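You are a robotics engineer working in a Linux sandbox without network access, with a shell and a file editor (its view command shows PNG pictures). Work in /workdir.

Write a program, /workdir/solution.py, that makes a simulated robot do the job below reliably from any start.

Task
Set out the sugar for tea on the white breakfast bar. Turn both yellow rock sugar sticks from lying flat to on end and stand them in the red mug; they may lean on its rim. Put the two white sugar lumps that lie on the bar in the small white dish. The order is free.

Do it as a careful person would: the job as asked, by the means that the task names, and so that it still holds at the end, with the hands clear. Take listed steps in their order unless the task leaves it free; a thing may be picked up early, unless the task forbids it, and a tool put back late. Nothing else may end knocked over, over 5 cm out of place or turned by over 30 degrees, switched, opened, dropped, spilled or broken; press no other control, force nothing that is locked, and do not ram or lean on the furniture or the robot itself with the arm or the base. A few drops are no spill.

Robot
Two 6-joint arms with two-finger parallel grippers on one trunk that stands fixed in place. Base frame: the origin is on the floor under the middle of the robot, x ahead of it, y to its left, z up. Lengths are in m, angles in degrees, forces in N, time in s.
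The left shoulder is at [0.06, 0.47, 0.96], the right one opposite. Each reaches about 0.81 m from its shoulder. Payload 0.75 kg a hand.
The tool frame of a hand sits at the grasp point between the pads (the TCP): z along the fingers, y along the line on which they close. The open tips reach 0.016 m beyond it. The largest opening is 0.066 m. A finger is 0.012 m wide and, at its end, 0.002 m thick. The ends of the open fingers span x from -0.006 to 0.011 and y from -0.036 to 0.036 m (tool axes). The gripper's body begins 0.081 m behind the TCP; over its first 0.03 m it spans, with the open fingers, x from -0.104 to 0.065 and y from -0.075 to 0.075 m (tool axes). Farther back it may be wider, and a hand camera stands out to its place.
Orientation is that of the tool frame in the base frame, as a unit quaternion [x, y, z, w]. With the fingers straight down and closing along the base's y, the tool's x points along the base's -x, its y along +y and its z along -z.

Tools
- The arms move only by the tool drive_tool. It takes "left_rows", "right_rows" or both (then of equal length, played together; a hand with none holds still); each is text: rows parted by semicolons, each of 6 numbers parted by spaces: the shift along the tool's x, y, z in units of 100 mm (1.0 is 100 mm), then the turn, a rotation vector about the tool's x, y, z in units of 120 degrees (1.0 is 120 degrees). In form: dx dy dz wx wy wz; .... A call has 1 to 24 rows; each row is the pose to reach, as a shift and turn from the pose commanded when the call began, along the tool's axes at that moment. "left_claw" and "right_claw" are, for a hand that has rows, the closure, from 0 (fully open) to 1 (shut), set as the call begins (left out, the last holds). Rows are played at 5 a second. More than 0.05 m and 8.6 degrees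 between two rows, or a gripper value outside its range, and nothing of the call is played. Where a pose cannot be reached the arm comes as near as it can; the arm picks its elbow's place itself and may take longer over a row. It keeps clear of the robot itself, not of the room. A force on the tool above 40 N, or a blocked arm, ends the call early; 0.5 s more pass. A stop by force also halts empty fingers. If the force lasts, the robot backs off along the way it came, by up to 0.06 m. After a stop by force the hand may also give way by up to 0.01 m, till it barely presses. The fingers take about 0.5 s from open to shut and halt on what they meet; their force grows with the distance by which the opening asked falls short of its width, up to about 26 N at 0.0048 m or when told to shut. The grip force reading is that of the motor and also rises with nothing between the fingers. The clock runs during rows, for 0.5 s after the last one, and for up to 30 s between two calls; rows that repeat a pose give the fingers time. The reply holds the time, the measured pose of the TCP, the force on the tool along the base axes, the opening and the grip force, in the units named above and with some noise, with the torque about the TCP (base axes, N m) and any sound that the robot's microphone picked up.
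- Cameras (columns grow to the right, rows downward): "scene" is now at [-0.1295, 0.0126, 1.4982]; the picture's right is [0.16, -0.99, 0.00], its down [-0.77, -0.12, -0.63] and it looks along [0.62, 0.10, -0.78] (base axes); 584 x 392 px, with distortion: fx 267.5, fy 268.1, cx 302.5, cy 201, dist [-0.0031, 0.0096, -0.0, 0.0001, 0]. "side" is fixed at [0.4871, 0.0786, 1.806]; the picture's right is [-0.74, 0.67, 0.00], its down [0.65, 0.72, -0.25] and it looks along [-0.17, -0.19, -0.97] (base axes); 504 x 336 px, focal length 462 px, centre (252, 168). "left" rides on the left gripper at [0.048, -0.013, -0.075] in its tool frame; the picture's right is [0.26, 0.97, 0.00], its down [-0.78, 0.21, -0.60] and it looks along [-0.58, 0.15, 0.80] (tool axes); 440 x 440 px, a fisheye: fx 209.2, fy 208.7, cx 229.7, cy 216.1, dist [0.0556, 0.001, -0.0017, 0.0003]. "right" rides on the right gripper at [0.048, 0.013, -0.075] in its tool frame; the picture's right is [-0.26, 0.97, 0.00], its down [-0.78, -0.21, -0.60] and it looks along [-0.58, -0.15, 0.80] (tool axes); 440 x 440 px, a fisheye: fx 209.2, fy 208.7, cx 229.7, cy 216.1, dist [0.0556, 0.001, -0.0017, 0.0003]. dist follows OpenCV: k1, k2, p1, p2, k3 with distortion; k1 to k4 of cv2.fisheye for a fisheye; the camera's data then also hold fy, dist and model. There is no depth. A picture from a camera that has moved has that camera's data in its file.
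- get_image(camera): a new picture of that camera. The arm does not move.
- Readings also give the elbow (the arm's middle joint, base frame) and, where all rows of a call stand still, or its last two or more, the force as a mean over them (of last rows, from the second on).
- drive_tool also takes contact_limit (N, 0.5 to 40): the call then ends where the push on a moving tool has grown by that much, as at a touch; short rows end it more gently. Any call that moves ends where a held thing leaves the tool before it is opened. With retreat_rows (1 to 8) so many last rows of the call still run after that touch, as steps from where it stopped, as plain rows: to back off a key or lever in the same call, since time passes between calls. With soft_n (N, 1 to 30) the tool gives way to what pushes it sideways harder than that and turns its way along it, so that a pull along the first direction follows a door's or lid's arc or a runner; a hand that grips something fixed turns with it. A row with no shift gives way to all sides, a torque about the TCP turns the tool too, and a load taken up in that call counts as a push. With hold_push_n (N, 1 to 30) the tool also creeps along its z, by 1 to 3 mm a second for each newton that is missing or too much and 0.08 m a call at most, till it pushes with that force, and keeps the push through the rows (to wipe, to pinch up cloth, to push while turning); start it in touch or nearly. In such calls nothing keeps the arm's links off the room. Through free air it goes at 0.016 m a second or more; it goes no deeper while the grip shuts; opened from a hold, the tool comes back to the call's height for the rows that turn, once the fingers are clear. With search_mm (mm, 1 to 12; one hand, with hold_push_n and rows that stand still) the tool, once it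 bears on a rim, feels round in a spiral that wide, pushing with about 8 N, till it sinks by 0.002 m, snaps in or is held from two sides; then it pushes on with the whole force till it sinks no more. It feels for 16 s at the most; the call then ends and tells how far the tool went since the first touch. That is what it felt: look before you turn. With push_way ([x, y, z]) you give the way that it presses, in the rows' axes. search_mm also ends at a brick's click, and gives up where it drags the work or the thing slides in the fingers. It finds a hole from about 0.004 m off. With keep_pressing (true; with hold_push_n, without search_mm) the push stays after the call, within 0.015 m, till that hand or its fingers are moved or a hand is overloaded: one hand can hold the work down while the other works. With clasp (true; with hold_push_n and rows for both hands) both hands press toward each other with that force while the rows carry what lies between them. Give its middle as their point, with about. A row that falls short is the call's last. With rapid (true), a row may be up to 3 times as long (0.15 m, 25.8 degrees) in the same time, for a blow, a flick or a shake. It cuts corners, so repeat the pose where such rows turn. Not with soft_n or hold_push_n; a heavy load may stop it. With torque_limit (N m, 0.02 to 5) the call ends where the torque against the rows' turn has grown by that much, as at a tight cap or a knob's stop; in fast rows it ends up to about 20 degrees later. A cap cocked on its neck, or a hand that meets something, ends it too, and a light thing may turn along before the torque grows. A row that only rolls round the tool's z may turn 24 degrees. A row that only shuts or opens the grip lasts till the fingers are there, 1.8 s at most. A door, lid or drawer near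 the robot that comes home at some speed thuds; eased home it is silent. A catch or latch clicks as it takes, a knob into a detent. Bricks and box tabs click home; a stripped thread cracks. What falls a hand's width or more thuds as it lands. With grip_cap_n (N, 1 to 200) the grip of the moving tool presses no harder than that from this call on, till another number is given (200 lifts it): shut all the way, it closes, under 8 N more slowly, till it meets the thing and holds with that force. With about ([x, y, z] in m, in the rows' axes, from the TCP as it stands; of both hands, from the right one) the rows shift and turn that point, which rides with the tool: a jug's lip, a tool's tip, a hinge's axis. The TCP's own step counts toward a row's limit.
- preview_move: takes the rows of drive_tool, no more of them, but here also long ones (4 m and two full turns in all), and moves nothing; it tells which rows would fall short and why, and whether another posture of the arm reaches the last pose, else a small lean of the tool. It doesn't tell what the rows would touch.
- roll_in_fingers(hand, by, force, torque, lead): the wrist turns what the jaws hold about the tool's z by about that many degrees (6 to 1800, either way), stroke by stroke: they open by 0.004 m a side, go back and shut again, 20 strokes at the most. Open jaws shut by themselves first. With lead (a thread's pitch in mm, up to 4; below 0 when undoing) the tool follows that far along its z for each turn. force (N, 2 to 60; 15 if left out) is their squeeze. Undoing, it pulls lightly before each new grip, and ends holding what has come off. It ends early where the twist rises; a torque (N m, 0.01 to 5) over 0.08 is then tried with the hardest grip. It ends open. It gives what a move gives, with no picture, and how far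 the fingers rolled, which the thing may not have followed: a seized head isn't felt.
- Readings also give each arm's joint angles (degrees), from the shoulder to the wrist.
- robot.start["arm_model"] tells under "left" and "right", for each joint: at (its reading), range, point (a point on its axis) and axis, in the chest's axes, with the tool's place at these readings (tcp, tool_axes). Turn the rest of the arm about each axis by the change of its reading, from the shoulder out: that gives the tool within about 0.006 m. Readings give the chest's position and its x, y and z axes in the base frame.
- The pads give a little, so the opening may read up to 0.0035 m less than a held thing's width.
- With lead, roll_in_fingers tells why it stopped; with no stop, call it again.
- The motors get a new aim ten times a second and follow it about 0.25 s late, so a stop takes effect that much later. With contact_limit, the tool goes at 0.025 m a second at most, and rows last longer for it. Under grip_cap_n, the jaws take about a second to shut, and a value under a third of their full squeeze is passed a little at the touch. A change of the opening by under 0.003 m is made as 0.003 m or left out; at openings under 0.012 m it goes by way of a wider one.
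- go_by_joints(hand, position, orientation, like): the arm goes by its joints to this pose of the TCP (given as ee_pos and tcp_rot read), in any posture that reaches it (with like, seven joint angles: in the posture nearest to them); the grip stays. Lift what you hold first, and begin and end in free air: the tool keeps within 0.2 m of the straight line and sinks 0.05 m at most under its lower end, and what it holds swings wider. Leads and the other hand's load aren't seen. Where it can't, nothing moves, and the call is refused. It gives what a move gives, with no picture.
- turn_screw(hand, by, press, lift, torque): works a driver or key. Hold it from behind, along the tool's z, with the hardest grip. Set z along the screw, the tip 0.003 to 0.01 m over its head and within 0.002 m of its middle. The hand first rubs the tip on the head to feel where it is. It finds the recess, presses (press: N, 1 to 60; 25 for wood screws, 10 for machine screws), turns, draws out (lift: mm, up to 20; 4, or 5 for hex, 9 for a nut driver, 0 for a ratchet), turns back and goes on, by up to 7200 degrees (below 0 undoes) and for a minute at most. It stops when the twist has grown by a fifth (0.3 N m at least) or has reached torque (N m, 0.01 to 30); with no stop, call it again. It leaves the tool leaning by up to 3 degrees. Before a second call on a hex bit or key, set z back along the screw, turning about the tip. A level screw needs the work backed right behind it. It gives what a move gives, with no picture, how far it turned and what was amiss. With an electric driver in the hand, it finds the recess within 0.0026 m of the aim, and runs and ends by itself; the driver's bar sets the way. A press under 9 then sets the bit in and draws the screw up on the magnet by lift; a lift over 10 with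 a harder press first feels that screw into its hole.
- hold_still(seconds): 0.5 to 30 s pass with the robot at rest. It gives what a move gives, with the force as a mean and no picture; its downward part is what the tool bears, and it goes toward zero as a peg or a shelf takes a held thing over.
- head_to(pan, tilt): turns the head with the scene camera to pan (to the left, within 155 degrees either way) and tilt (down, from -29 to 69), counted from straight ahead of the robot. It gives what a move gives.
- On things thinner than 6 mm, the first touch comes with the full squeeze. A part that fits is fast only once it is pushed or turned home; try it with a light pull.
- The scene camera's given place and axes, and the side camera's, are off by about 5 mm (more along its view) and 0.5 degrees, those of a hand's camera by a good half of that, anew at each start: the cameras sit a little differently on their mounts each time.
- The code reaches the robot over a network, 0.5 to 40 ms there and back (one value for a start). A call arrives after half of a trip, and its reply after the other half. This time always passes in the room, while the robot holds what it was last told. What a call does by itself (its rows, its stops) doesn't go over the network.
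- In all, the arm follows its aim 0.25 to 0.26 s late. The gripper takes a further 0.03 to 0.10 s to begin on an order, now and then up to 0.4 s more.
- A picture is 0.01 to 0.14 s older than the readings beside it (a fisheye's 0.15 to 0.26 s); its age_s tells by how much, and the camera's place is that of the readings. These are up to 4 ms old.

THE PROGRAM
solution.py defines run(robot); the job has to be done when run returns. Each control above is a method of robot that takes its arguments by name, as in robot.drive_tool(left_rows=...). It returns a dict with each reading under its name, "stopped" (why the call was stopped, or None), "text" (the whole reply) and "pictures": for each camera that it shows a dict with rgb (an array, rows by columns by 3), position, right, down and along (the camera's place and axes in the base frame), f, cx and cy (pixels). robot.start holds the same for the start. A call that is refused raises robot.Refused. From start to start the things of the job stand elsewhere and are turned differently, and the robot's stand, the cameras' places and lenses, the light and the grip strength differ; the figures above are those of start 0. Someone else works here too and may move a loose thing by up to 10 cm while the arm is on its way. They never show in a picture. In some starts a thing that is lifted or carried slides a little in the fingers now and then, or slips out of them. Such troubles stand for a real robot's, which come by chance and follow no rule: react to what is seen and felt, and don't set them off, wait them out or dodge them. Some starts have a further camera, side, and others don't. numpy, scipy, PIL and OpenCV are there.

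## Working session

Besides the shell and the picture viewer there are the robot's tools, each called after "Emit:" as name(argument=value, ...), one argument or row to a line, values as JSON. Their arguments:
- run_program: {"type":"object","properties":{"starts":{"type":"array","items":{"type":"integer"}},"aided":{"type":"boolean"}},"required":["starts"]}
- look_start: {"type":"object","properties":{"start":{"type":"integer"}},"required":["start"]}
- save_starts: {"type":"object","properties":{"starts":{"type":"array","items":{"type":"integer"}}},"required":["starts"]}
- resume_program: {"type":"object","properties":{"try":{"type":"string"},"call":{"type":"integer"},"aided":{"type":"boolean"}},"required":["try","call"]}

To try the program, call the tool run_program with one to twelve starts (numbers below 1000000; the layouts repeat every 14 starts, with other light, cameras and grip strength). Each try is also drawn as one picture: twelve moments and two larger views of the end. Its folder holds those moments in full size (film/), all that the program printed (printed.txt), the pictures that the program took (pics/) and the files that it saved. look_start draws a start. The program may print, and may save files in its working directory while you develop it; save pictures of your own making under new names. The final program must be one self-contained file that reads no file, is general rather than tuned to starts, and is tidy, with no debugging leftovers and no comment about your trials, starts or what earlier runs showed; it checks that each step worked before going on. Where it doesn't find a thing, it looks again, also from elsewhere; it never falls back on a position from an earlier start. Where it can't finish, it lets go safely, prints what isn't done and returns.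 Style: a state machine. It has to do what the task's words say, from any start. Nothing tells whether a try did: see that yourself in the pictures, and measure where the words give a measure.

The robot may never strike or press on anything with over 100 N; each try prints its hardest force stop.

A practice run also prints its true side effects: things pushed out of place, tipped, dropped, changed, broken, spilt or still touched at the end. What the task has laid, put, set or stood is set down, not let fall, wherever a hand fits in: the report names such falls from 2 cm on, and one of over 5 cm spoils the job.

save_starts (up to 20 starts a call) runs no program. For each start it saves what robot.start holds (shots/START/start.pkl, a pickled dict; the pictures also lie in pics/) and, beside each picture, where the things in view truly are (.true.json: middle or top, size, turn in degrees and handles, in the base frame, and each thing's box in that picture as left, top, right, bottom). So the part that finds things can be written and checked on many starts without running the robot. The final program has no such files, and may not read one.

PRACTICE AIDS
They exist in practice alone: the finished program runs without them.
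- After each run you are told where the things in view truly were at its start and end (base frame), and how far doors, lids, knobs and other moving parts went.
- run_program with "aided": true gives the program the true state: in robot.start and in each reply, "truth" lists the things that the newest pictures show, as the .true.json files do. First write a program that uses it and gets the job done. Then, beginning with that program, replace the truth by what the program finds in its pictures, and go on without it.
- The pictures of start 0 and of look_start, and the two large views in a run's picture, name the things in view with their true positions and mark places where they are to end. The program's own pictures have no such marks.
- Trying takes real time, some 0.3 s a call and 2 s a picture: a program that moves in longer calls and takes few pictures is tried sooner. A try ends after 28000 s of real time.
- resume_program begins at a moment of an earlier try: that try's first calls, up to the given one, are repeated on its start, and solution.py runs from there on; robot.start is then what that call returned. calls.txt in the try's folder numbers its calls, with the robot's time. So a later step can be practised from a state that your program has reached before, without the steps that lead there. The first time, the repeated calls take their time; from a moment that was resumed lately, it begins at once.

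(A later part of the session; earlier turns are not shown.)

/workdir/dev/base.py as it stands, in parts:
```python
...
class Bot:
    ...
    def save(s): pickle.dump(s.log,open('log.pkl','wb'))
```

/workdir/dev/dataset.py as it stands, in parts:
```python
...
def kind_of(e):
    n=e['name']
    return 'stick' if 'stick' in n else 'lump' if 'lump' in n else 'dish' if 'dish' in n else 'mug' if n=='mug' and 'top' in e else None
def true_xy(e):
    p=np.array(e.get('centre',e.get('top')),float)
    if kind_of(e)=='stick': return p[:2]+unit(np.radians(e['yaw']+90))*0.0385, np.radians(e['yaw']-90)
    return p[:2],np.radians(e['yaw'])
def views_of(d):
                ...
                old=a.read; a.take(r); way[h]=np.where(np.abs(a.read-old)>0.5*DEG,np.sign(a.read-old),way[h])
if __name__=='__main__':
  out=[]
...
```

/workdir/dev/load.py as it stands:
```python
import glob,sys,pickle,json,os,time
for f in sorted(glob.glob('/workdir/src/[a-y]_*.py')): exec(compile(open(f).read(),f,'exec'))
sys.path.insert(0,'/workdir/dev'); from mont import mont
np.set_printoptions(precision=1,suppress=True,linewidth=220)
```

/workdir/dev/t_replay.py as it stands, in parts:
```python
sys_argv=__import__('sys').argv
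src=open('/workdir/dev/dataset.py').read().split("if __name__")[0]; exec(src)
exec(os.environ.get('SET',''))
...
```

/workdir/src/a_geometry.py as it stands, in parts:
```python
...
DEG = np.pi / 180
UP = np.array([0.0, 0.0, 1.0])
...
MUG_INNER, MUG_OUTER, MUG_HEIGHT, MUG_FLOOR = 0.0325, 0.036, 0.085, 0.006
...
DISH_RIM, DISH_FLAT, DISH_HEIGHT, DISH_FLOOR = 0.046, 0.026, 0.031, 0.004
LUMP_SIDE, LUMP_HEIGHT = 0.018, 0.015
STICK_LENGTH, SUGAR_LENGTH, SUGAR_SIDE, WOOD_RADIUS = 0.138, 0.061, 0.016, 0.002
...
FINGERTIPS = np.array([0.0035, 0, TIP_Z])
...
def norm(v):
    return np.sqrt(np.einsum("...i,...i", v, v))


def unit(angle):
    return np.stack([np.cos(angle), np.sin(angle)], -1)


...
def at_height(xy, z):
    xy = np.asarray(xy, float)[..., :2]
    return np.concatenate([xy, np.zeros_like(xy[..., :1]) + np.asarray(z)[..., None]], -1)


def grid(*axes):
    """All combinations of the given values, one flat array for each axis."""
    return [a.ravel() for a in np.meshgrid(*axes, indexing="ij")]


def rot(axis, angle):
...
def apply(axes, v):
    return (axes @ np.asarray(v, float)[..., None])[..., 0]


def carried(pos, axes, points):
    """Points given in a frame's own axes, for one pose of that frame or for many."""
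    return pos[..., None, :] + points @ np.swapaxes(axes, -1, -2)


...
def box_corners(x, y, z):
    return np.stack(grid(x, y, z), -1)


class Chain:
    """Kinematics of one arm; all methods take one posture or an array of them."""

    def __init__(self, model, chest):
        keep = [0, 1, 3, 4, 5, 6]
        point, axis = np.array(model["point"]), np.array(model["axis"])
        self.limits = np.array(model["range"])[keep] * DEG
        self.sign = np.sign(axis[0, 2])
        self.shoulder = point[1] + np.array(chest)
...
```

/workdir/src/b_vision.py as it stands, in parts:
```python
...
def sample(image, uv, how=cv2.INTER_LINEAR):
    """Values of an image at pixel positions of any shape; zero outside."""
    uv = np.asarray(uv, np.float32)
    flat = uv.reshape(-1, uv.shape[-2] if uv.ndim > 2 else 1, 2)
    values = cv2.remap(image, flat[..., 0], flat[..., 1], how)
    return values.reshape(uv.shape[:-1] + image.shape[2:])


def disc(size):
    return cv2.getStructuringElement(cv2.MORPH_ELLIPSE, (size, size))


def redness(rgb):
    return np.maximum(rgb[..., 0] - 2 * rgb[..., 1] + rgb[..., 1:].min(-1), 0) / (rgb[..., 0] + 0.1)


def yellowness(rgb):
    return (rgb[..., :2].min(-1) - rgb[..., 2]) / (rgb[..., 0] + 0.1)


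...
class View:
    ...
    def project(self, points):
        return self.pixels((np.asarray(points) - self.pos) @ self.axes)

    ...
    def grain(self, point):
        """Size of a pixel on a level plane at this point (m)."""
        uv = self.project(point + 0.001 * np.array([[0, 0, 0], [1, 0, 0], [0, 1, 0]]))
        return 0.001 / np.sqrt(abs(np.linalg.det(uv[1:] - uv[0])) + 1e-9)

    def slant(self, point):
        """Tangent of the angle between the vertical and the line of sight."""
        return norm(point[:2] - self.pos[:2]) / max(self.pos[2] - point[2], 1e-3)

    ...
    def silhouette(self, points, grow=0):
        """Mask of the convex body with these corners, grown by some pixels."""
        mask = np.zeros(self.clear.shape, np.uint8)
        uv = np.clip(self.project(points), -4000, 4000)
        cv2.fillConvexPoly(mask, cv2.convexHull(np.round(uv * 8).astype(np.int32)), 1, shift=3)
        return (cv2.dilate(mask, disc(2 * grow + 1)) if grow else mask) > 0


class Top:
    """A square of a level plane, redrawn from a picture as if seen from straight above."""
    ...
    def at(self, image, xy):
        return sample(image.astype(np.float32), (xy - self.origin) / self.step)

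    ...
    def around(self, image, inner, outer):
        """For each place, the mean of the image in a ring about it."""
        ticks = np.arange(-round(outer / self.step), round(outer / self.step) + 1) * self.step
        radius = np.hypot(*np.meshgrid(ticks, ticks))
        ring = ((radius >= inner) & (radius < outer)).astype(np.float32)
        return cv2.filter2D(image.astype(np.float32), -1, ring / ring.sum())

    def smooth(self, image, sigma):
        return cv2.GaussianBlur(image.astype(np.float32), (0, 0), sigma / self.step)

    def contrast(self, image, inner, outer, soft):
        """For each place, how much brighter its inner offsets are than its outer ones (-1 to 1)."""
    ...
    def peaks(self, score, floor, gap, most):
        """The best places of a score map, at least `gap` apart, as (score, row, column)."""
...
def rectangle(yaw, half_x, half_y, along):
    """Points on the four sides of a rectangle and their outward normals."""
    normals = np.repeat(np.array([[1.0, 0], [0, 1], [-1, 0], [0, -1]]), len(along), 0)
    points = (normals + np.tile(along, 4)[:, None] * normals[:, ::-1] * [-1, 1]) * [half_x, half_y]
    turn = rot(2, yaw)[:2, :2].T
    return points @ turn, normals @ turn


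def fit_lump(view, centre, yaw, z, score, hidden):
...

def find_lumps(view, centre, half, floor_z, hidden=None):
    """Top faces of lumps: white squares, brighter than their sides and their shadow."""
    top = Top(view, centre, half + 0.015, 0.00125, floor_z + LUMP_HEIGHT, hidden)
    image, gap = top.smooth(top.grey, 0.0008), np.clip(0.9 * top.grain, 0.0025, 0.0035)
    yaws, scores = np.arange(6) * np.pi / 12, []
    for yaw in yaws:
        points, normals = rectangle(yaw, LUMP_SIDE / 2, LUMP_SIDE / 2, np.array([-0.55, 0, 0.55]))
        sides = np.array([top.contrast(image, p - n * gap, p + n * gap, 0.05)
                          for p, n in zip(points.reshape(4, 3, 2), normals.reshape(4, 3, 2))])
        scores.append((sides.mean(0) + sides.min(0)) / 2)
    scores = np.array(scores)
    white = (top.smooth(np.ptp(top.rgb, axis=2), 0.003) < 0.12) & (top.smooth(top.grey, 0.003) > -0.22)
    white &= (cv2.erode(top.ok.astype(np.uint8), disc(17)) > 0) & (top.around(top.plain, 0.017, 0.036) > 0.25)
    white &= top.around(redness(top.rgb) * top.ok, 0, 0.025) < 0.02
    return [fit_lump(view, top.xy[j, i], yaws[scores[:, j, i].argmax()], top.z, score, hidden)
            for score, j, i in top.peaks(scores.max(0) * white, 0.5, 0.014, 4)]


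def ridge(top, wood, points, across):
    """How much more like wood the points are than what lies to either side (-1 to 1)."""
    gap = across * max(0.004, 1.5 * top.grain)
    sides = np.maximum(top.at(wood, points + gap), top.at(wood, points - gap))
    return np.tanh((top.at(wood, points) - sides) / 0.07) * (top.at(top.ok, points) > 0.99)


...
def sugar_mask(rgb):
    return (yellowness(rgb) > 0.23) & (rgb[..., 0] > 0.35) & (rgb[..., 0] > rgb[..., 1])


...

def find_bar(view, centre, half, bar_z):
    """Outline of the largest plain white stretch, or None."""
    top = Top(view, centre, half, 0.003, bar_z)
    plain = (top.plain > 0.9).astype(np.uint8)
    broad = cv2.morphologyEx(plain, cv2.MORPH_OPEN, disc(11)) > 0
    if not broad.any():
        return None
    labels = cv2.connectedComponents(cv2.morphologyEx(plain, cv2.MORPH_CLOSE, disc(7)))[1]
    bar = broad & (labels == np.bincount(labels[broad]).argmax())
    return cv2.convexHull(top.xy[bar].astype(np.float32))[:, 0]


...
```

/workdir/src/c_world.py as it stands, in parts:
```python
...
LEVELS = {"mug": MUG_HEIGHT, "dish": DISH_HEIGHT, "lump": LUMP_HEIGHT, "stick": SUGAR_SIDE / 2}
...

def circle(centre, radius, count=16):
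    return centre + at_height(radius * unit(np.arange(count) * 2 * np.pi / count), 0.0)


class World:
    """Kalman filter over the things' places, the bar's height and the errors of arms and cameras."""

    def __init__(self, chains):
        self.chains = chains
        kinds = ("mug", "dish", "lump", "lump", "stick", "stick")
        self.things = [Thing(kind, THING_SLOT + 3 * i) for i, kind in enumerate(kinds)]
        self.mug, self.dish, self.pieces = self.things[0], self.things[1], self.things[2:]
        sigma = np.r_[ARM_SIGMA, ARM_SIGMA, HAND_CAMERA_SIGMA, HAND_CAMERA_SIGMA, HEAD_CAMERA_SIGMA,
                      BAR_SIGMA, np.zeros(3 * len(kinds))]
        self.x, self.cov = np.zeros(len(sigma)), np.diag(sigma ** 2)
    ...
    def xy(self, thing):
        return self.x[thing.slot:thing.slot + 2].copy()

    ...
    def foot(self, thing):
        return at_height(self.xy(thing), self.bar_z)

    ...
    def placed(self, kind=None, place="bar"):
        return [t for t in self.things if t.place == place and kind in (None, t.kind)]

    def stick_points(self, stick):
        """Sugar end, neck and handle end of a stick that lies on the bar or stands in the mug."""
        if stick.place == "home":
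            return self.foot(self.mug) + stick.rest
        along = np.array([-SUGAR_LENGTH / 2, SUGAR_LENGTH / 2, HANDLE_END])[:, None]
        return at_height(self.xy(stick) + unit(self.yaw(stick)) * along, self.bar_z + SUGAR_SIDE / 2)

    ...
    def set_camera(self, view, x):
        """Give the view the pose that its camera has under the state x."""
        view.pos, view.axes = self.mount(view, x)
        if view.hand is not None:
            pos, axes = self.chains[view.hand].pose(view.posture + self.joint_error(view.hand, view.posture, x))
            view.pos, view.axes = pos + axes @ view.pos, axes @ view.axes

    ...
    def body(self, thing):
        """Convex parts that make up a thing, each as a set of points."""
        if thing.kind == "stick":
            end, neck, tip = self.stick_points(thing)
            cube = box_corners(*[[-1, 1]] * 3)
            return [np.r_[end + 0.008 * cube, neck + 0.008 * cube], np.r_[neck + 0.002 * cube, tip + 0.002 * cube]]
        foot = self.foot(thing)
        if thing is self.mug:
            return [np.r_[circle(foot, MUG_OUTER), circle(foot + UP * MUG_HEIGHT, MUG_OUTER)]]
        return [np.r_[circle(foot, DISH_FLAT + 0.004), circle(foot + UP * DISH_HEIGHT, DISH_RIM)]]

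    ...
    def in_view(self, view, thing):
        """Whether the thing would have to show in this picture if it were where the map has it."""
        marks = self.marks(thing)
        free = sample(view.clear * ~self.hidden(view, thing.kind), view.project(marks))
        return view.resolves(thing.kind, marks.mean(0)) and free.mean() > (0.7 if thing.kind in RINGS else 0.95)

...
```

View /tmp/m.png

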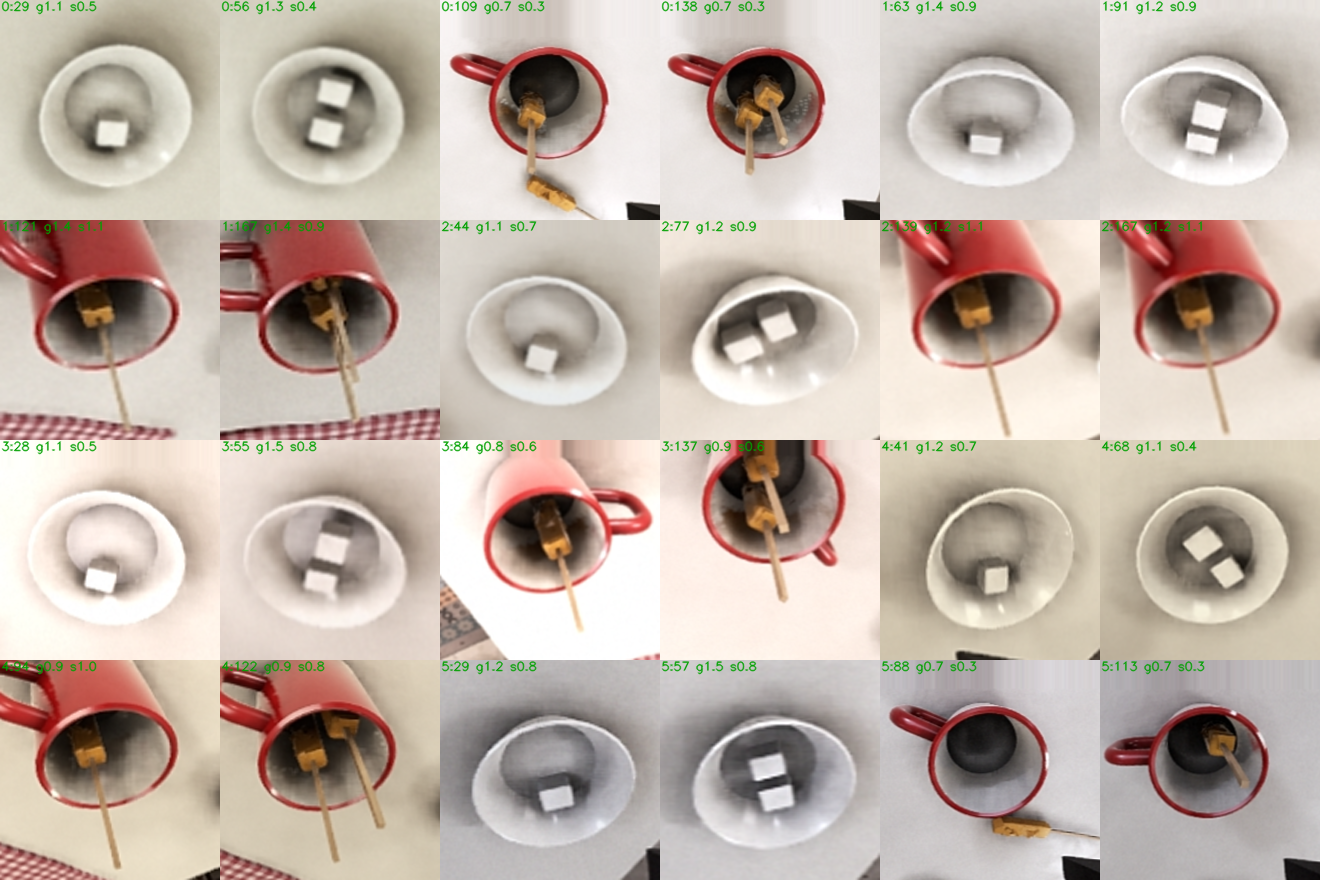

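```bash
cd /workdir; cp -r src old/src_012; python3 - <<'EOF'
import re
p='src/b_vision.py'; s=open(p).read()
s=s.replace('''def find_lumps(view, centre, half, floor_z, hidden=None):
    """Top faces of lumps: white squares, brighter than their sides and their shadow."""''','''def find_lumps(view, centre, half, floor_z, hidden=None, on_bar=True):
    """Top faces of lumps: white squares, brighter than their sides and their shadow."""''')
s=s.replace('''    white &= (cv2.erode(top.ok.astype(np.uint8), disc(17)) > 0) & (top.around(top.plain, 0.017, 0.036) > 0.25)
    white &= top.around(redness(top.rgb) * top.ok, 0, 0.025) < 0.02
''','''    white &= cv2.erode(top.ok.astype(np.uint8), disc(17)) > 0
    if on_bar:
        white &= top.around(top.plain, 0.017, 0.036) > 0.25
        white &= top.around(redness(top.rgb) * top.ok, 0, 0.025) < 0.02
''')
s=s.replace('''def find_bar(view''','''def standing_poses():
    """Sugar end (from the mug's foot) and axis for the ways in which a stick can stand in the mug."""
    ticks = np.arange(-8, 9) * 0.003
    x, y, way, lean = grid(ticks, ticks, np.arange(24) * 15 * DEG, np.arange(0, 36, 3.5) * DEG)
    end = at_height(np.stack([x, y], -1), MUG_FLOOR)
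    axis = at_height(unit(way) * np.sin(lean)[:, None], np.cos(lean))
    at_rim = end + axis * (MUG_HEIGHT - MUG_FLOOR) / axis[:, 2:]
    fits = (np.hypot(x, y) < MUG_INNER - 0.008) & (norm(at_rim[:, :2]) < MUG_INNER) & ((lean > 0) | (way == 0))
    return end[fits], axis[fits]


def find_standing(view, foot):
    """Sticks on end in the mug at `foot`: sugar end, neck and handle end of each, from that foot."""
    ends, axes = standing_poses()
    yellow = cv2.GaussianBlur(yellowness(view.rgb), (0, 0), 0.8) * view.clear
    width = 2 * int(0.006 * view.focal[0] / norm(foot + UP * STICK_LENGTH - view.pos)) + 3
    sugar = np.clip((yellow - 0.12) / 0.15, 0, 1)
    wood = np.maximum(np.tanh(cv2.morphologyEx(yellow, cv2.MORPH_TOPHAT, disc(width)) / 0.06), sugar)

    def along(*stations):
        return foot + ends[:, None] + axes[:, None] * np.r_[stations][:, None]

    crown = view.project(along(SUGAR_LENGTH) + at_height(unit(np.arange(6) * np.pi / 3) * 0.006, 0.0))
    handle = view.project(along(np.linspace(0.074, STICK_LENGTH - 0.003, 12)))
    beyond = view.project(along(STICK_LENGTH + 0.005, STICK_LENGTH + 0.01))
    found = []
    while len(found) < 2:
        marks = np.array([sample(sugar, crown).mean(1), sample(wood, handle).mean(1)])
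        best = (marks.sum(0) - 0.3 * sample(wood, beyond).mean(1) - 0.4 * norm(axes[:, :2])).argmax()
        if marks[:, best].min() < 0.6:
            break
        found.append(ends[best] + np.outer([0, SUGAR_LENGTH, STICK_LENGTH], axes[best]))
        free = ~np.any([view.silhouette(part, 1) for part in stick_body(foot + found[-1])], 0)
        sugar, wood = sugar * free, wood * free
    return found


def find_bar(view''')
open(p,'w').write(s)
p='src/a_geometry.py'; s=open(p).read()
s=s.replace('''class Chain:''','''def circle(centre, radius, count=16):
    return centre + at_height(radius * unit(np.arange(count) * 2 * np.pi / count), 0.0)


def stick_body(points):
    """Sugar and handle as two convex sets of points, from a stick's sugar end, neck and handle end."""
    end, neck, tip = points
    ball = np.r_[np.eye(3), -np.eye(3), box_corners(*[[-0.6, 0.6]] * 3)]
    inset = (neck - end) * 0.05
    return [np.r_[end + inset + 0.011 * ball, neck - inset + 0.011 * ball],
            np.r_[neck + 0.003 * ball, tip + 0.003 * ball]]


class Chain:''')
open(p,'w').write(s)
p='src/c_world.py'; s=open(p).read()
s=s.replace('''def circle(centre, radius, count=16):
    return centre + at_height(radius * unit(np.arange(count) * 2 * np.pi / count), 0.0)


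''','')
s=s.replace('''            end, neck, tip = self.stick_points(thing)
            cube = box_corners(*[[-1, 1]] * 3)
            return [np.r_[end + 0.008 * cube, neck + 0.008 * cube], np.r_[neck + 0.002 * cube, tip + 0.002 * cube]]
''','''            return stick_body(self.stick_points(thing))
''')
open(p,'w').write(s)
EOF
cat > dev/t_conf.py <<'EOF'
sys_argv=__import__('sys').argv
src=open('/workdir/dev/dataset.py').read().split("if __name__")[0]; exec(src)
from PIL import Image
crops=[]
for d in sys.argv[1:]:
    prev=None
    for W,v,k,nxt,truth,way,arms in views_of(d):
        if v.hand and (k['state']=='confirm' and prev=='confirm' or os.environ.get('ALL')):
          W.x=nxt['x'].copy(); W.set_camera(v,W.x)
          for t in ([W.dish,W.mug] if os.environ.get('ALL') else [W.dish if k['piece']<4 else W.mug]):
            if t.place!='bar' or not W.in_view(v,t) or v.slant(W.foot(t)+UP*LEVELS[t.kind])>1.15 or k['hold']: continue
            p=W.foot(t)+UP*(0.01 if t is W.dish else 0.09); uv=v.project(p); r=int(0.075/v.grain(p)*(1 if t is W.dish else 0.9))
            im=cv2.getRectSubPix(v.raw,(2*r,2*r),tuple(map(float,uv))); im=cv2.resize(im,(200,200),interpolation=cv2.INTER_CUBIC)
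            def px(P): return tuple(np.round(((v.project(P)-uv)*100/r+100)*8).astype(int).tolist())
            t0=time.time()
            if t is W.mug:
                F=find_standing(v,W.foot(t)); txt=''
                for f in F:
                    a,b,c=W.foot(t)+f; cv2.line(im,px(b),px(c),(0,0,255),1,cv2.LINE_AA,3); cv2.circle(im,px(b),24,(0,255,255),1,cv2.LINE_AA,3)
                    T=[np.array(e['centre']) for e in truth or [] if kind_of(e)=='stick']; M=[true_xy(e)[0] for e in truth or [] if kind_of(e)=='mug']
                    if T and M: txt+=' %s l%.0f'%((min(T,key=lambda q:norm(q-(a+c)/2))[:2]-M[0]-(f[0]+f[2])[:2]/2).dot(1000).round().astype(int),np.degrees(np.arccos(min(1,(c-a)[2]/STICK_LENGTH))))
            else:
                F=[s for s in find_lumps(v,W.xy(t),0.02,W.bar_z+DISH_FLOOR,None,False)]; txt=' '.join('%.2f%s'%(s.score,'' if s.sure else '?') for s in F)
                for s in F: cv2.circle(im,px(at_height(s.xy,W.bar_z+DISH_FLOOR+LUMP_HEIGHT)),24,(255,0,0),1,cv2.LINE_AA,3)
            cv2.putText(im,'%s:%d g%.1f s%.1f %.2fs'%(d.split('start')[-1],k['n'],v.grain(p)*1000,v.slant(p),time.time()-t0),(1,10),0,0.4,(0,160,0),1,cv2.LINE_AA)
            cv2.putText(im,txt,(1,195),0,0.4,(0,0,200),1,cv2.LINE_AA); crops.append(im)
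        prev=k['state']
crops+=[crops[0]*0]*(-len(crops)%8)
Image.fromarray(np.vstack([np.hstack(crops[i:i+8]) for i in range(0,len(crops),8)])).save('/tmp/m.png')
EOF
ALL=1 python3 dev/t_conf.py runs/011_start*
```

```text
(no output)
```

View /tmp/m.png

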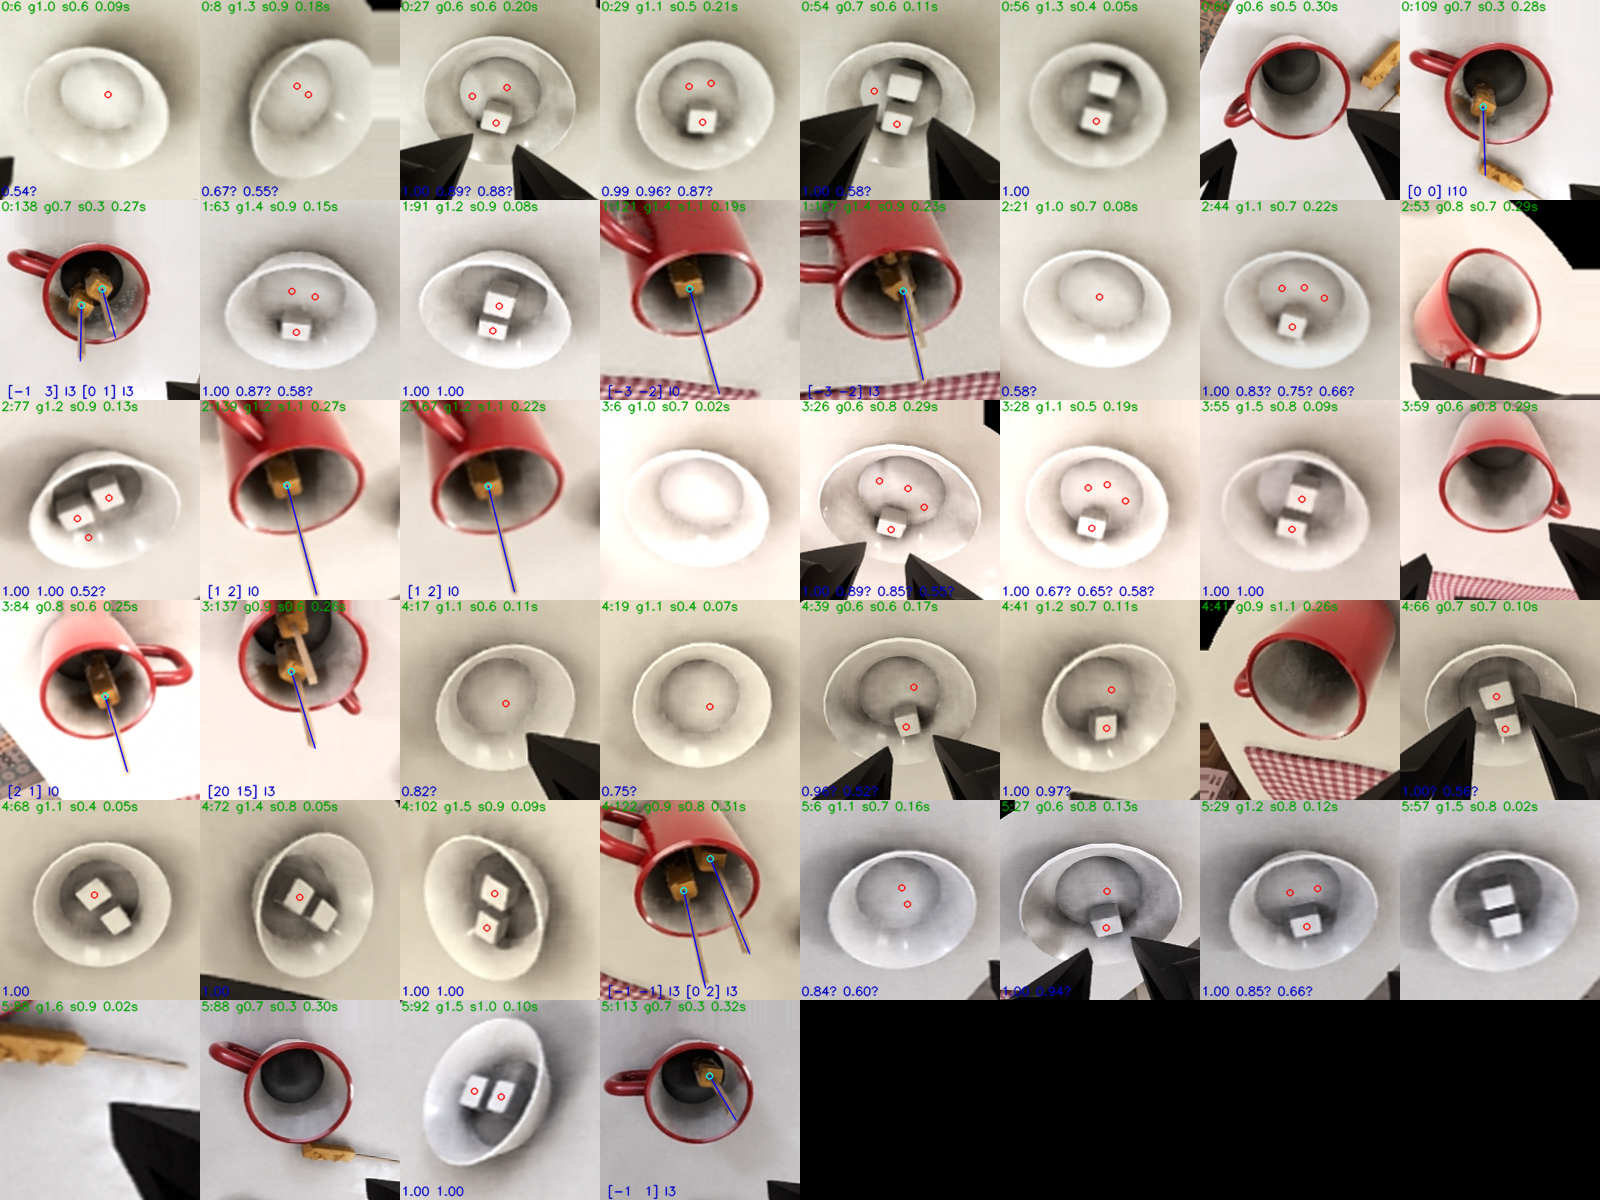

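```bash
cd /workdir; python3 - <<'EOF'
p='src/b_vision.py'; s=open(p).read()
s=s.replace('''    white &= cv2.erode(top.ok.astype(np.uint8), disc(17)) > 0
    if on_bar:
        white &= top.around(top.plain, 0.017, 0.036) > 0.25
''','''    if on_bar:
        white &= (cv2.erode(top.ok.astype(np.uint8), disc(17)) > 0) & (top.around(top.plain, 0.017, 0.036) > 0.25)
''')
open(p,'w').write(s)
EOF
cat > /tmp/t2.py <<'EOF'
sys_argv=__import__('sys').argv
src=open('/workdir/dev/dataset.py').read().split("if __name__")[0]; exec(src)
for d in sys.argv[1:]:
    for W,v,k,nxt,truth,way,arms in views_of(d):
        if not v.hand or k['hold']: continue
        W.x=nxt['x'].copy(); W.set_camera(v,W.x); t=W.dish
        if t.place!='bar' or not W.in_view(v,t) or v.slant(W.foot(t)+UP*LEVELS[t.kind])>1.15: continue
        n=len(W.placed('lump','home'))
        out=[]
        for mode in (0,1):
            if mode: v.clear=np.ones_like(v.clear)
            F=find_lumps(v,W.xy(t),0.02,W.bar_z+DISH_FLOOR,None,False)
            top=Top(v,W.xy(t),0.06,0.001,W.bar_z+DISH_FLOOR+LUMP_HEIGHT)
            def c(s):
                p,nn=rectangle(s.yaw,0.009,0.009,np.array([-.5,0,.5])); return np.median(top.at(top.grey,s.xy+p-nn*.003)-top.at(top.grey,s.xy+p+nn*.003))
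            out.append(' '.join('%.2f%s(%.2f)'%(s.score,'' if s.sure else '?',c(s)) for s in F))
        print(d[-1],k['n'],n,'|',out[0],'|',out[1])
EOF
python3 /tmp/t2.py runs/011_start*
```

```text
0 6 0 | 0.54?(0.05) | 0.54?(0.05)
0 8 0 | 0.67?(0.06) 0.55?(0.09) | 0.67?(0.06) 0.55?(0.09)
0 27 1 | 1.00(0.75) 0.89?(0.15) 0.88?(0.16) | 1.00(0.75) 0.89?(0.15) 0.88?(0.16) 0.58?(0.06)
0 29 1 | 1.00(0.83) 0.96?(0.16) 0.87?(0.12) | 1.00(0.83) 0.96?(0.16) 0.87?(0.12)
0 54 2 | 1.00(0.72) 1.00(0.81) 0.74?(0.32) | 1.00(0.72) 1.00(1.07) 0.75?(0.23)
0 56 2 | 1.00(0.86) 0.96?(1.12) | 1.00(0.86) 1.00(1.11)
1 63 1 | 1.00(0.60) 0.87?(0.11) 0.58?(0.04) | 1.00(0.59) 0.87?(0.11) 0.58?(0.04)
1 91 2 | 1.00(0.70) 1.00(0.79) | 1.00(0.70) 1.00(0.79)
2 21 0 | 0.58?(0.04) | 0.58?(0.04)
2 44 1 | 1.00(0.57) 0.83?(0.10) 0.75?(0.10) 0.66?(0.11) | 1.00(0.57) 0.83?(0.10) 0.75?(0.10) 0.66?(0.11)
2 77 2 | 1.00(0.89) 1.00(0.58) 0.52?(0.02) | 1.00(0.89) 1.00(0.58) 0.52?(0.02)
3 6 0 |  | 
3 26 1 | 1.00(0.59) 0.89?(0.07) 0.85?(0.09) 0.55?(0.10) | 1.00(0.59) 0.89?(0.07) 0.85?(0.09) 0.55?(0.10)
3 28 1 | 1.00(0.59) 0.67?(0.06) 0.65?(0.06) 0.58?(0.06) | 1.00(0.59) 0.67?(0.06) 0.65?(0.06) 0.58?(0.06)
3 55 2 | 1.00(0.63) 1.00(0.84) | 1.00(0.63) 1.00(0.84)
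4 17 0 | 0.82?(0.07) | 0.82?(0.07)
4 19 0 | 0.75?(0.07) | 0.75?(0.07)
4 39 1 | 1.00(0.58) 0.96?(0.13) | 1.00(0.60) 0.96?(0.13)
4 41 1 | 1.00(0.74) 0.97?(0.14) | 1.00(0.74) 0.97?(0.14)
4 66 2 | 1.00(0.92) 1.00(0.92) | 1.00(0.95) 1.00(0.92)
4 68 2 | 1.00(1.03) 1.00?(0.99) | 1.00(1.03) 1.00(0.91)
4 72 2 | 1.00(1.13) 1.00(0.93) | 1.00(1.13) 1.00(0.94)
4 102 2 | 1.00(0.98) 1.00(0.78) | 1.00(0.99) 1.00(0.77)
5 6 0 | 0.84?(0.06) 0.60?(0.05) | 0.84?(0.06) 0.60?(0.05)
5 27 1 | 1.00(0.69) 0.94?(0.23) | 1.00(0.76) 0.94?(0.23)
5 29 1 | 1.00(0.99) 0.85?(0.19) 0.66?(0.11) | 1.00(0.99) 0.85?(0.19) 0.66?(0.11)
5 57 2 | 1.00?(1.18) 0.72?(1.09) | 1.00(1.18) 1.00(1.07)
5 88 2 |  | 0.68(0.05) 0.55?(0.05) 0.52?(0.03)
5 92 2 | 1.00(1.12) 1.00(0.98) | 1.00(1.12) 1.00(1.05)
```

```bash
cd /workdir; python3 - <<'EOF'
p='src/b_vision.py'; s=open(p).read()
a=s.index('def find_lumps('); b=s.index('def ridge(')
s=s[:a]+'''def squares(top, soft):
    """How much each place is like a lump's top face, brighter than its sides and shadow; and the yaw."""
    image, gap = top.smooth(top.grey, 0.0008), np.clip(0.9 * top.grain, 0.0025, 0.0035)
    yaws, scores = np.arange(6) * np.pi / 12, []
    for yaw in yaws:
        points, normals = rectangle(yaw, LUMP_SIDE / 2, LUMP_SIDE / 2, np.array([-0.55, 0, 0.55]))
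        sides = np.array([top.contrast(image, p - n * gap, p + n * gap, soft)
                          for p, n in zip(points.reshape(4, 3, 2), normals.reshape(4, 3, 2))])
        scores.append((sides.mean(0) + sides.min(0)) / 2)
    white = (top.smooth(np.ptp(top.rgb, axis=2), 0.003) < 0.12) & (top.smooth(top.grey, 0.003) > -0.22)
    return np.max(scores, 0) * white, yaws[np.argmax(scores, 0)]


def find_lumps(view, centre, half, bar_z, hidden=None):
    """Lumps that lie free on the bar."""
    top = Top(view, centre, half + 0.015, 0.00125, bar_z + LUMP_HEIGHT, hidden)
    scores, yaws = squares(top, 0.05)
    free = ((cv2.erode(top.ok.astype(np.uint8), disc(17)) > 0) & (top.around(top.plain, 0.017, 0.036) > 0.25)
            & (top.around(redness(top.rgb) * top.ok, 0, 0.025) < 0.02))
    return [fit_lump(view, top.xy[j, i], yaws[j, i], top.z, score, hidden)
            for score, j, i in top.peaks(scores * free, 0.5, 0.014, 4)]


def find_dished(view, foot):
    """Lumps in the dish at `foot`: the middle of each, from that foot."""
    top = Top(view, foot, DISH_RIM, 0.00125, foot[2] + DISH_FLOOR + LUMP_HEIGHT)
    top.ok[:] = True  # shadows in the dish can be as dark as the robot
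    scores = squares(top, 0.3)[0] * (norm(top.xy - foot[:2]) < DISH_RIM - 0.012)
    return [at_height(top.xy[j, i] - foot[:2], DISH_FLOOR + LUMP_HEIGHT / 2)
            for _, j, i in top.peaks(scores, 0.6, 0.014, 2)]


'''+s[b:]
s=s.replace('''def find_bar(view''','''def sugar_overlap(view, bodies):
    """For each convex body, the yellow less the other pixels that it covers, as a share of the first one's."""
    yellow = cv2.morphologyEx(sugar_mask(view.rgb).astype(np.uint8), cv2.MORPH_CLOSE, disc(3 + 6 * view.fisheye))
    sums = np.pad(np.cumsum(np.where(yellow, 1, -view.clear), 1), ((0, 0), (1, 0)))
    scores = []
    for uv in np.clip(view.project(bodies), -2000, 2000):
        hull = cv2.convexHull(uv.astype(np.float32))[:, 0]
        ...
    return scores


def find_bar(view''') if False else s
open(p,'w').write(s)
EOF
cat > dev/t_hold.py <<'EOF'
sys_argv=__import__('sys').argv
src=open('/workdir/dev/dataset.py').read().split("if __name__")[0]; exec(src)
from PIL import Image
def sugar_cover(view, bodies):
    yellow = cv2.morphologyEx(sugar_mask(view.rgb).astype(np.uint8), cv2.MORPH_CLOSE, disc(9 if view.hand else 3))
    votes = np.where(yellow, 1, -view.clear)
    out=[]
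    for body in bodies:
        m=view.silhouette(body); out.append(votes[m].sum())
    return np.array(out)/max(view.silhouette(bodies[0]).sum(),1)
SH=box_corners(np.linspace(-1,1,5)*SUGAR_LENGTH/2,[-.008,.008],[-.008,.008])
for d in sys.argv[1:]:
    for W,v,k,nxt,truth,way,arms in views_of(d):
        if not k['hold'] or k['piece']<4 or k['state']=='set_down' or arms[k['hand']].opening<0.0005: continue
        a=arms[k['hand']]; pos,ax=a.pose
        hp,ha,w=k['hold']
        if w>0.01: continue
        pivot,slide,sink=grid(np.r_[0,-12:13:1.5]*DEG,np.r_[0,-6:7:1.5]*.001,np.array([0,-3,3])*.001)
        pad=hp+ha[:,0]*((FINGERTIPS-[0,0,0.007]-hp)@ha[:,0])
        R=rot(1,-pivot); A=R@ha; P=pad+apply(R,hp-pad-ha[:,0]*slide[:,None]-ha[:,2]*sink[:,None])
        t0=time.time()
        sc=sugar_cover(v,carried(pos,ax,carried(P,A,SH)))
        b=(sc-0.01*(sink/0.003)**2-0.01*(slide/0.005)**2-0.01*np.abs(pivot)/(5*DEG)).argmax()
        far=lambda i:P[i]-A[i][:,0]*SUGAR_LENGTH/2
        mid=pos+ax@(hp+ha[:,0]*0.0385); e=min([e for e in truth if kind_of(e)=='stick'],key=lambda e:norm(np.array(e['centre'])-mid),default=None)
        print(d[-1],k['n'],k['state'],v.hand,'grip tilt %.0f'%np.degrees(np.arctan2(-ha[2,0],-ha[0,0])),'nominal %.2f best %.2f pivot %.1f slide %.1f sink %.0f'%(sc[0],sc[b],pivot[b]/DEG,slide[b]*1000,sink[b]*1000),'far end',(far(b)-far(0))*1000,
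           'tilt true',e and e['tilt'],'nom %.0f fit %.0f'%tuple(np.degrees(np.arcsin(abs((ax@x)[2,0]))) for x in (ha,A[b])),'%.1fs'%(time.time()-t0))
EOF
python3 dev/t_hold.py runs/011_start*
```

```text
0 73 grasp right grip tilt -20 nominal 0.83 best 0.84 pivot 1.5 slide 0.0 sink 0 far end [0.7 0.  2. ] tilt true 0 nom 0 fit 2 0.3s
0 75 grasp right grip tilt -20 nominal 0.82 best 0.83 pivot 1.5 slide 0.0 sink 0 far end [0.7 0.  2. ] tilt true 0 nom 0 fit 1 0.3s
0 95 grasp right grip tilt 25 nominal 0.85 best 0.85 pivot 0.0 slide 0.0 sink 0 far end [0. 0. 0.] tilt true 0 nom 0 fit 0 0.3s
0 97 grasp right grip tilt 25 nominal 0.88 best 0.88 pivot 0.0 slide 0.0 sink 0 far end [0. 0. 0.] tilt true 0 nom 0 fit 0 0.3s
0 100 carry right grip tilt 25 nominal 0.85 best 0.85 pivot 0.0 slide 0.0 sink 0 far end [0. 0. 0.] tilt true 44 nom 45 fit 45 0.4s
0 101 carry None grip tilt 25 nominal 0.43 best 0.60 pivot -1.5 slide -1.5 sink -3 far end [ 0.9  0.  -5.7] tilt true 45 nom 45 fit 44 0.3s
0 123 grasp right grip tilt 25 nominal 0.74 best 0.81 pivot 1.5 slide 4.5 sink 3 far end [1.6 0.  7. ] tilt true 0 nom 0 fit 1 0.3s
0 125 grasp right grip tilt 25 nominal 0.71 best 0.79 pivot 1.5 slide 4.5 sink 3 far end [1.6 0.  7. ] tilt true 1 nom 0 fit 1 0.3s
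0 127 carry right grip tilt 25 nominal 0.65 best 0.76 pivot 6.0 slide 3.0 sink 0 far end [-2.3  0.  10.7] tilt true 49 nom 45 fit 51 0.3s
0 128 carry None grip tilt 25 nominal 0.38 best 0.44 pivot 3.0 slide 0.0 sink -3 far end [-0.9  0.   2. ] tilt true 49 nom 45 fit 48 0.3s
1 105 grasp right grip tilt 25 nominal 0.80 best 0.84 pivot 1.5 slide 3.0 sink 0 far end [1.6 0.  3.7] tilt true 0 nom 0 fit 2 0.4s
1 107 grasp right grip tilt 25 nominal 0.78 best 0.81 pivot 0.0 slide 1.5 sink 0 far end [1.4 0.  0.6] tilt true 0 nom 1 fit 1 0.4s
1 110 carry right grip tilt 25 nominal 0.83 best 0.83 pivot 0.0 slide 0.0 sink 0 far end [0. 0. 0.] tilt true 62 nom 60 fit 60 0.3s
1 111 carry None grip tilt 25 nominal -0.23 best -0.08 pivot -10.5 slide 0.0 sink 0 far end [  6.2   0.  -17.1] tilt true 62 nom 60 fit 49 0.3s
1 153 grasp right grip tilt 30 nominal 0.79 best 0.82 pivot 0.0 slide 1.5 sink 3 far end [-0.2  0.   3.3] tilt true 0 nom 0 fit 0 0.4s
1 155 grasp right grip tilt 30 nominal 0.81 best 0.84 pivot 0.0 slide 1.5 sink 3 far end [-0.2  0.   3.3] tilt true 1 nom 0 fit 0 0.3s
1 157 carry right grip tilt 30 nominal 0.79 best 0.86 pivot 0.0 slide -1.5 sink 3 far end [-2.8  0.   1.8] tilt true 76 nom 75 fit 75 0.3s
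1 158 carry None grip tilt 30 nominal 0.35 best 0.40 pivot 1.5 slide -3.0 sink -3 far end [-2.3  0.  -1.9] tilt true 76 nom 75 fit 77 0.3s
2 88 grasp right grip tilt -5 nominal 0.77 best 0.82 pivot 4.5 slide -1.5 sink 0 far end [-1.1  0.   8.7] tilt true 0 nom 0 fit 5 0.3s
2 90 grasp right grip tilt -5 nominal 0.76 best 0.80 pivot 4.5 slide 0.0 sink 0 far end [0.4 0.  8.7] tilt true 0 nom 0 fit 4 0.3s
2 93 carry right grip tilt -5 nominal 0.82 best 0.85 pivot 3.0 slide -1.5 sink 0 far end [-1.1  0.   5.8] tilt true 45 nom 45 fit 48 0.4s
2 94 carry None grip tilt -5 nominal 0.34 best 0.38 pivot 4.5 slide 0.0 sink 0 far end [0.4 0.  8.7] tilt true 45 nom 45 fit 49 0.4s
2 96 carry right grip tilt -5 nominal 0.81 best 0.84 pivot 3.0 slide -1.5 sink 0 far end [-1.1  0.   5.8] tilt true 45 nom 45 fit 48 0.4s
2 97 carry None grip tilt -5 nominal 0.27 best 0.45 pivot -3.0 slide -1.5 sink 0 far end [-2.1  0.  -5.5] tilt true 45 nom 45 fit 42 0.3s
2 99 carry right grip tilt -5 nominal 0.81 best 0.85 pivot 4.5 slide -1.5 sink 0 far end [-1.1  0.   8.7] tilt true 45 nom 45 fit 49 0.3s
2 100 carry None grip tilt -5 nominal 0.15 best 0.23 pivot 4.5 slide 3.0 sink 3 far end [ 3.4  0.  11.6] tilt true 45 nom 45 fit 49 0.3s
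2 102 carry right grip tilt -5 nominal 0.79 best 0.82 pivot 3.0 slide -1.5 sink 0 far end [-1.1  0.   5.8] tilt true 45 nom 45 fit 48 0.3s
2 103 carry None grip tilt -5 nominal 0.27 best 0.38 pivot 3.0 slide -1.5 sink 0 far end [-1.1  0.   5.8] tilt true 45 nom 45 fit 48 0.3s
2 124 grasp right grip tilt 25 nominal 0.86 best 0.86 pivot 0.0 slide 0.0 sink 0 far end [0. 0. 0.] tilt true 0 nom 0 fit 0 0.3s
2 126 grasp right grip tilt 25 nominal 0.87 best 0.87 pivot 0.0 slide 0.0 sink 0 far end [0. 0. 0.] tilt true 0 nom 0 fit 0 0.3s
2 129 carry right grip tilt 25 nominal 0.32 best 0.32 pivot 0.0 slide 0.0 sink 0 far end [0. 0. 0.] tilt true 60 nom 60 fit 60 0.3s
2 130 carry None grip tilt 25 nominal 0.13 best 0.17 pivot 6.0 slide -3.0 sink 0 far end [-7.5  0.   7.7] tilt true 60 nom 60 fit 66 0.4s
2 151 grasp right grip tilt 25 nominal 0.75 best 0.77 pivot 1.5 slide 1.5 sink 0 far end [0.2 0.  3. ] tilt true 0 nom 0 fit 2 0.3s
3 67 grasp right grip tilt 25 nominal 0.58 best 0.65 pivot 4.5 slide 3.0 sink 0 far end [-1.   0.   8.4] tilt true 0 nom 0 fit 4 0.3s
3 69 grasp right grip tilt 25 nominal 0.60 best 0.66 pivot 4.5 slide 3.0 sink 0 far end [-1.   0.   8.4] tilt true 0 nom 0 fit 5 0.3s
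3 71 carry right grip tilt 25 nominal 0.84 best 0.84 pivot 0.0 slide 0.0 sink 0 far end [0. 0. 0.] tilt true 45 nom 45 fit 45 0.3s
3 72 carry None grip tilt 25 nominal 0.31 best 0.42 pivot -3.0 slide -3.0 sink 0 far end [-0.7  0.  -5.9] tilt true 45 nom 45 fit 42 0.3s
3 118 grasp right grip tilt 25 nominal 0.74 best 0.78 pivot 1.5 slide 3.0 sink 0 far end [1.6 0.  3.7] tilt true 0 nom 0 fit 2 0.3s
3 120 grasp right grip tilt 25 nominal 0.75 best 0.77 pivot 0.0 slide 1.5 sink 0 far end [1.4 0.  0.6] tilt true 0 nom 0 fit 0 0.3s
3 123 carry right grip tilt 25 nominal 0.32 best 0.34 pivot 1.5 slide 0.0 sink 0 far end [-1.1  0.   2.3] tilt true 48 nom 45 fit 46 0.3s
3 124 carry None grip tilt 25 nominal 0.46 best 0.53 pivot 1.5 slide -4.5 sink 0 far end [-5.2  0.   0.3] tilt true 48 nom 45 fit 46 0.3s
3 126 carry right grip tilt 25 nominal 0.77 best 0.79 pivot 1.5 slide 0.0 sink 0 far end [-1.1  0.   2.3] tilt true 63 nom 60 fit 62 0.3s
3 127 carry None grip tilt 25 nominal 0.39 best 0.47 pivot 4.5 slide 0.0 sink 3 far end [-5.1  0.   9.6] tilt true 63 nom 60 fit 65 0.3s
4 79 grasp right grip tilt -0 nominal 0.87 best 0.87 pivot 0.0 slide 0.0 sink 0 far end [0. 0. 0.] tilt true 1 nom 0 fit 0 0.3s
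4 81 grasp right grip tilt -0 nominal 0.83 best 0.83 pivot 0.0 slide 0.0 sink 0 far end [0. 0. 0.] tilt true 1 nom 0 fit 0 0.3s
4 84 carry right grip tilt -0 nominal 0.07 best 0.13 pivot -3.0 slide 6.0 sink 0 far end [ 5.8  0.  -6.8] tilt true 44 nom 45 fit 42 0.3s
4 85 carry None grip tilt -0 nominal 0.31 best 0.53 pivot -1.5 slide 1.5 sink 0 far end [ 1.5  0.  -3.3] tilt true 44 nom 45 fit 44 0.4s
4 108 grasp right grip tilt 20 nominal 0.71 best 0.75 pivot 3.0 slide 3.0 sink 0 far end [0.9 0.  6. ] tilt true 0 nom 0 fit 3 0.4s
4 110 grasp right grip tilt 20 nominal 0.72 best 0.77 pivot 3.0 slide 3.0 sink 0 far end [0.9 0.  6. ] tilt true 1 nom 0 fit 3 0.3s
4 112 carry right grip tilt 20 nominal 0.82 best 0.84 pivot 1.5 slide 1.5 sink 0 far end [0.5 0.  3. ] tilt true 45 nom 45 fit 47 0.3s
4 113 carry None grip tilt 20 nominal 0.11 best 0.17 pivot 6.0 slide 0.0 sink -3 far end [-2.7  0.   6.9] tilt true 45 nom 45 fit 51 0.4s
5 68 grasp right grip tilt 25 nominal 0.68 best 0.73 pivot 3.0 slide 4.5 sink 0 far end [1.6 0.  6.8] tilt true 0 nom 0 fit 3 0.5s
5 70 grasp right grip tilt 25 nominal 0.66 best 0.70 pivot 3.0 slide 3.0 sink 0 far end [0.3 0.  6.1] tilt true 0 nom 0 fit 3 0.4s
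5 98 grasp right grip tilt 25 nominal 0.80 best 0.82 pivot 0.0 slide 1.5 sink 0 far end [1.4 0.  0.6] tilt true 0 nom 0 fit 0 0.4s
5 100 grasp right grip tilt 25 nominal 0.83 best 0.84 pivot 0.0 slide 1.5 sink 0 far end [1.4 0.  0.6] tilt true 0 nom 0 fit 0 0.3s
5 103 carry right grip tilt 25 nominal 0.83 best 0.83 pivot 0.0 slide 0.0 sink 0 far end [0. 0. 0.] tilt true 45 nom 45 fit 45 0.3s
5 104 carry None grip tilt 25 nominal 0.37 best 0.38 pivot -1.5 slide -1.5 sink 0 far end [-0.3  0.  -3. ] tilt true 45 nom 45 fit 44 0.4s
```

```bash
cd /workdir; cat > /tmp/t3.py <<'EOF'
sys_argv=__import__('sys').argv
src=open('/workdir/dev/dataset.py').read().split("if __name__")[0]; exec(src)
from PIL import Image
SH=box_corners(np.linspace(-1,1,5)*SUGAR_LENGTH/2,[-.008,.008],[-.008,.008])
crops=[];hc=[]
for d in sys.argv[1:]:
    for W,v,k,nxt,truth,way,arms in views_of(d):
        if not k['hold'] or k['piece']<4 or k['state']!='carry' or arms[k['hand']].opening<0.0005: continue
        a=arms[k['hand']]; pos,ax=a.pose; hp,ha,w=k['hold']
        m=v.silhouette(carried(pos,ax,carried(hp,ha,SH))); c=v.project(pos+ax@hp)
        im=v.raw.copy(); y=np.dstack([np.clip(yellowness(v.rgb)*500,0,255).astype(np.uint8)]*3)
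        if v.hand:
            e=cv2.morphologyEx(m.astype(np.uint8),cv2.MORPH_GRADIENT,np.ones((2,2)))>0; im[e]=(0,0,255); y[e]=(0,0,255)
            x0=int(np.clip(c[0]-50,0,340)); im=np.vstack([im[0:200,x0:x0+100],y[0:200,x0:x0+100]])
            cv2.putText(im,'%s:%d'%(d.split('start')[-1],k['n']),(1,im.shape[0]-4),0,0.4,(0,200,0),1,cv2.LINE_AA); crops.append(im)
        else:
            f=lambda im:cv2.resize(cv2.getRectSubPix(im,(33,33),tuple(map(float,c))),(100,100),interpolation=cv2.INTER_NEAREST)
            im=np.vstack([f(im),f(y)]); h=cv2.convexHull(((v.project(carried(pos,ax,carried(hp,ha,SH)))-c)*100/33+50).astype(np.int32)); cv2.polylines(im,[h,h+[0,100]],True,(0,0,255)); hc.append(im)
Image.fromarray(np.vstack([np.hstack(crops),np.hstack(hc)])).save('/tmp/m.png')
EOF
python3 /tmp/t3.py runs/011_start*
```

```text
(no output)
```

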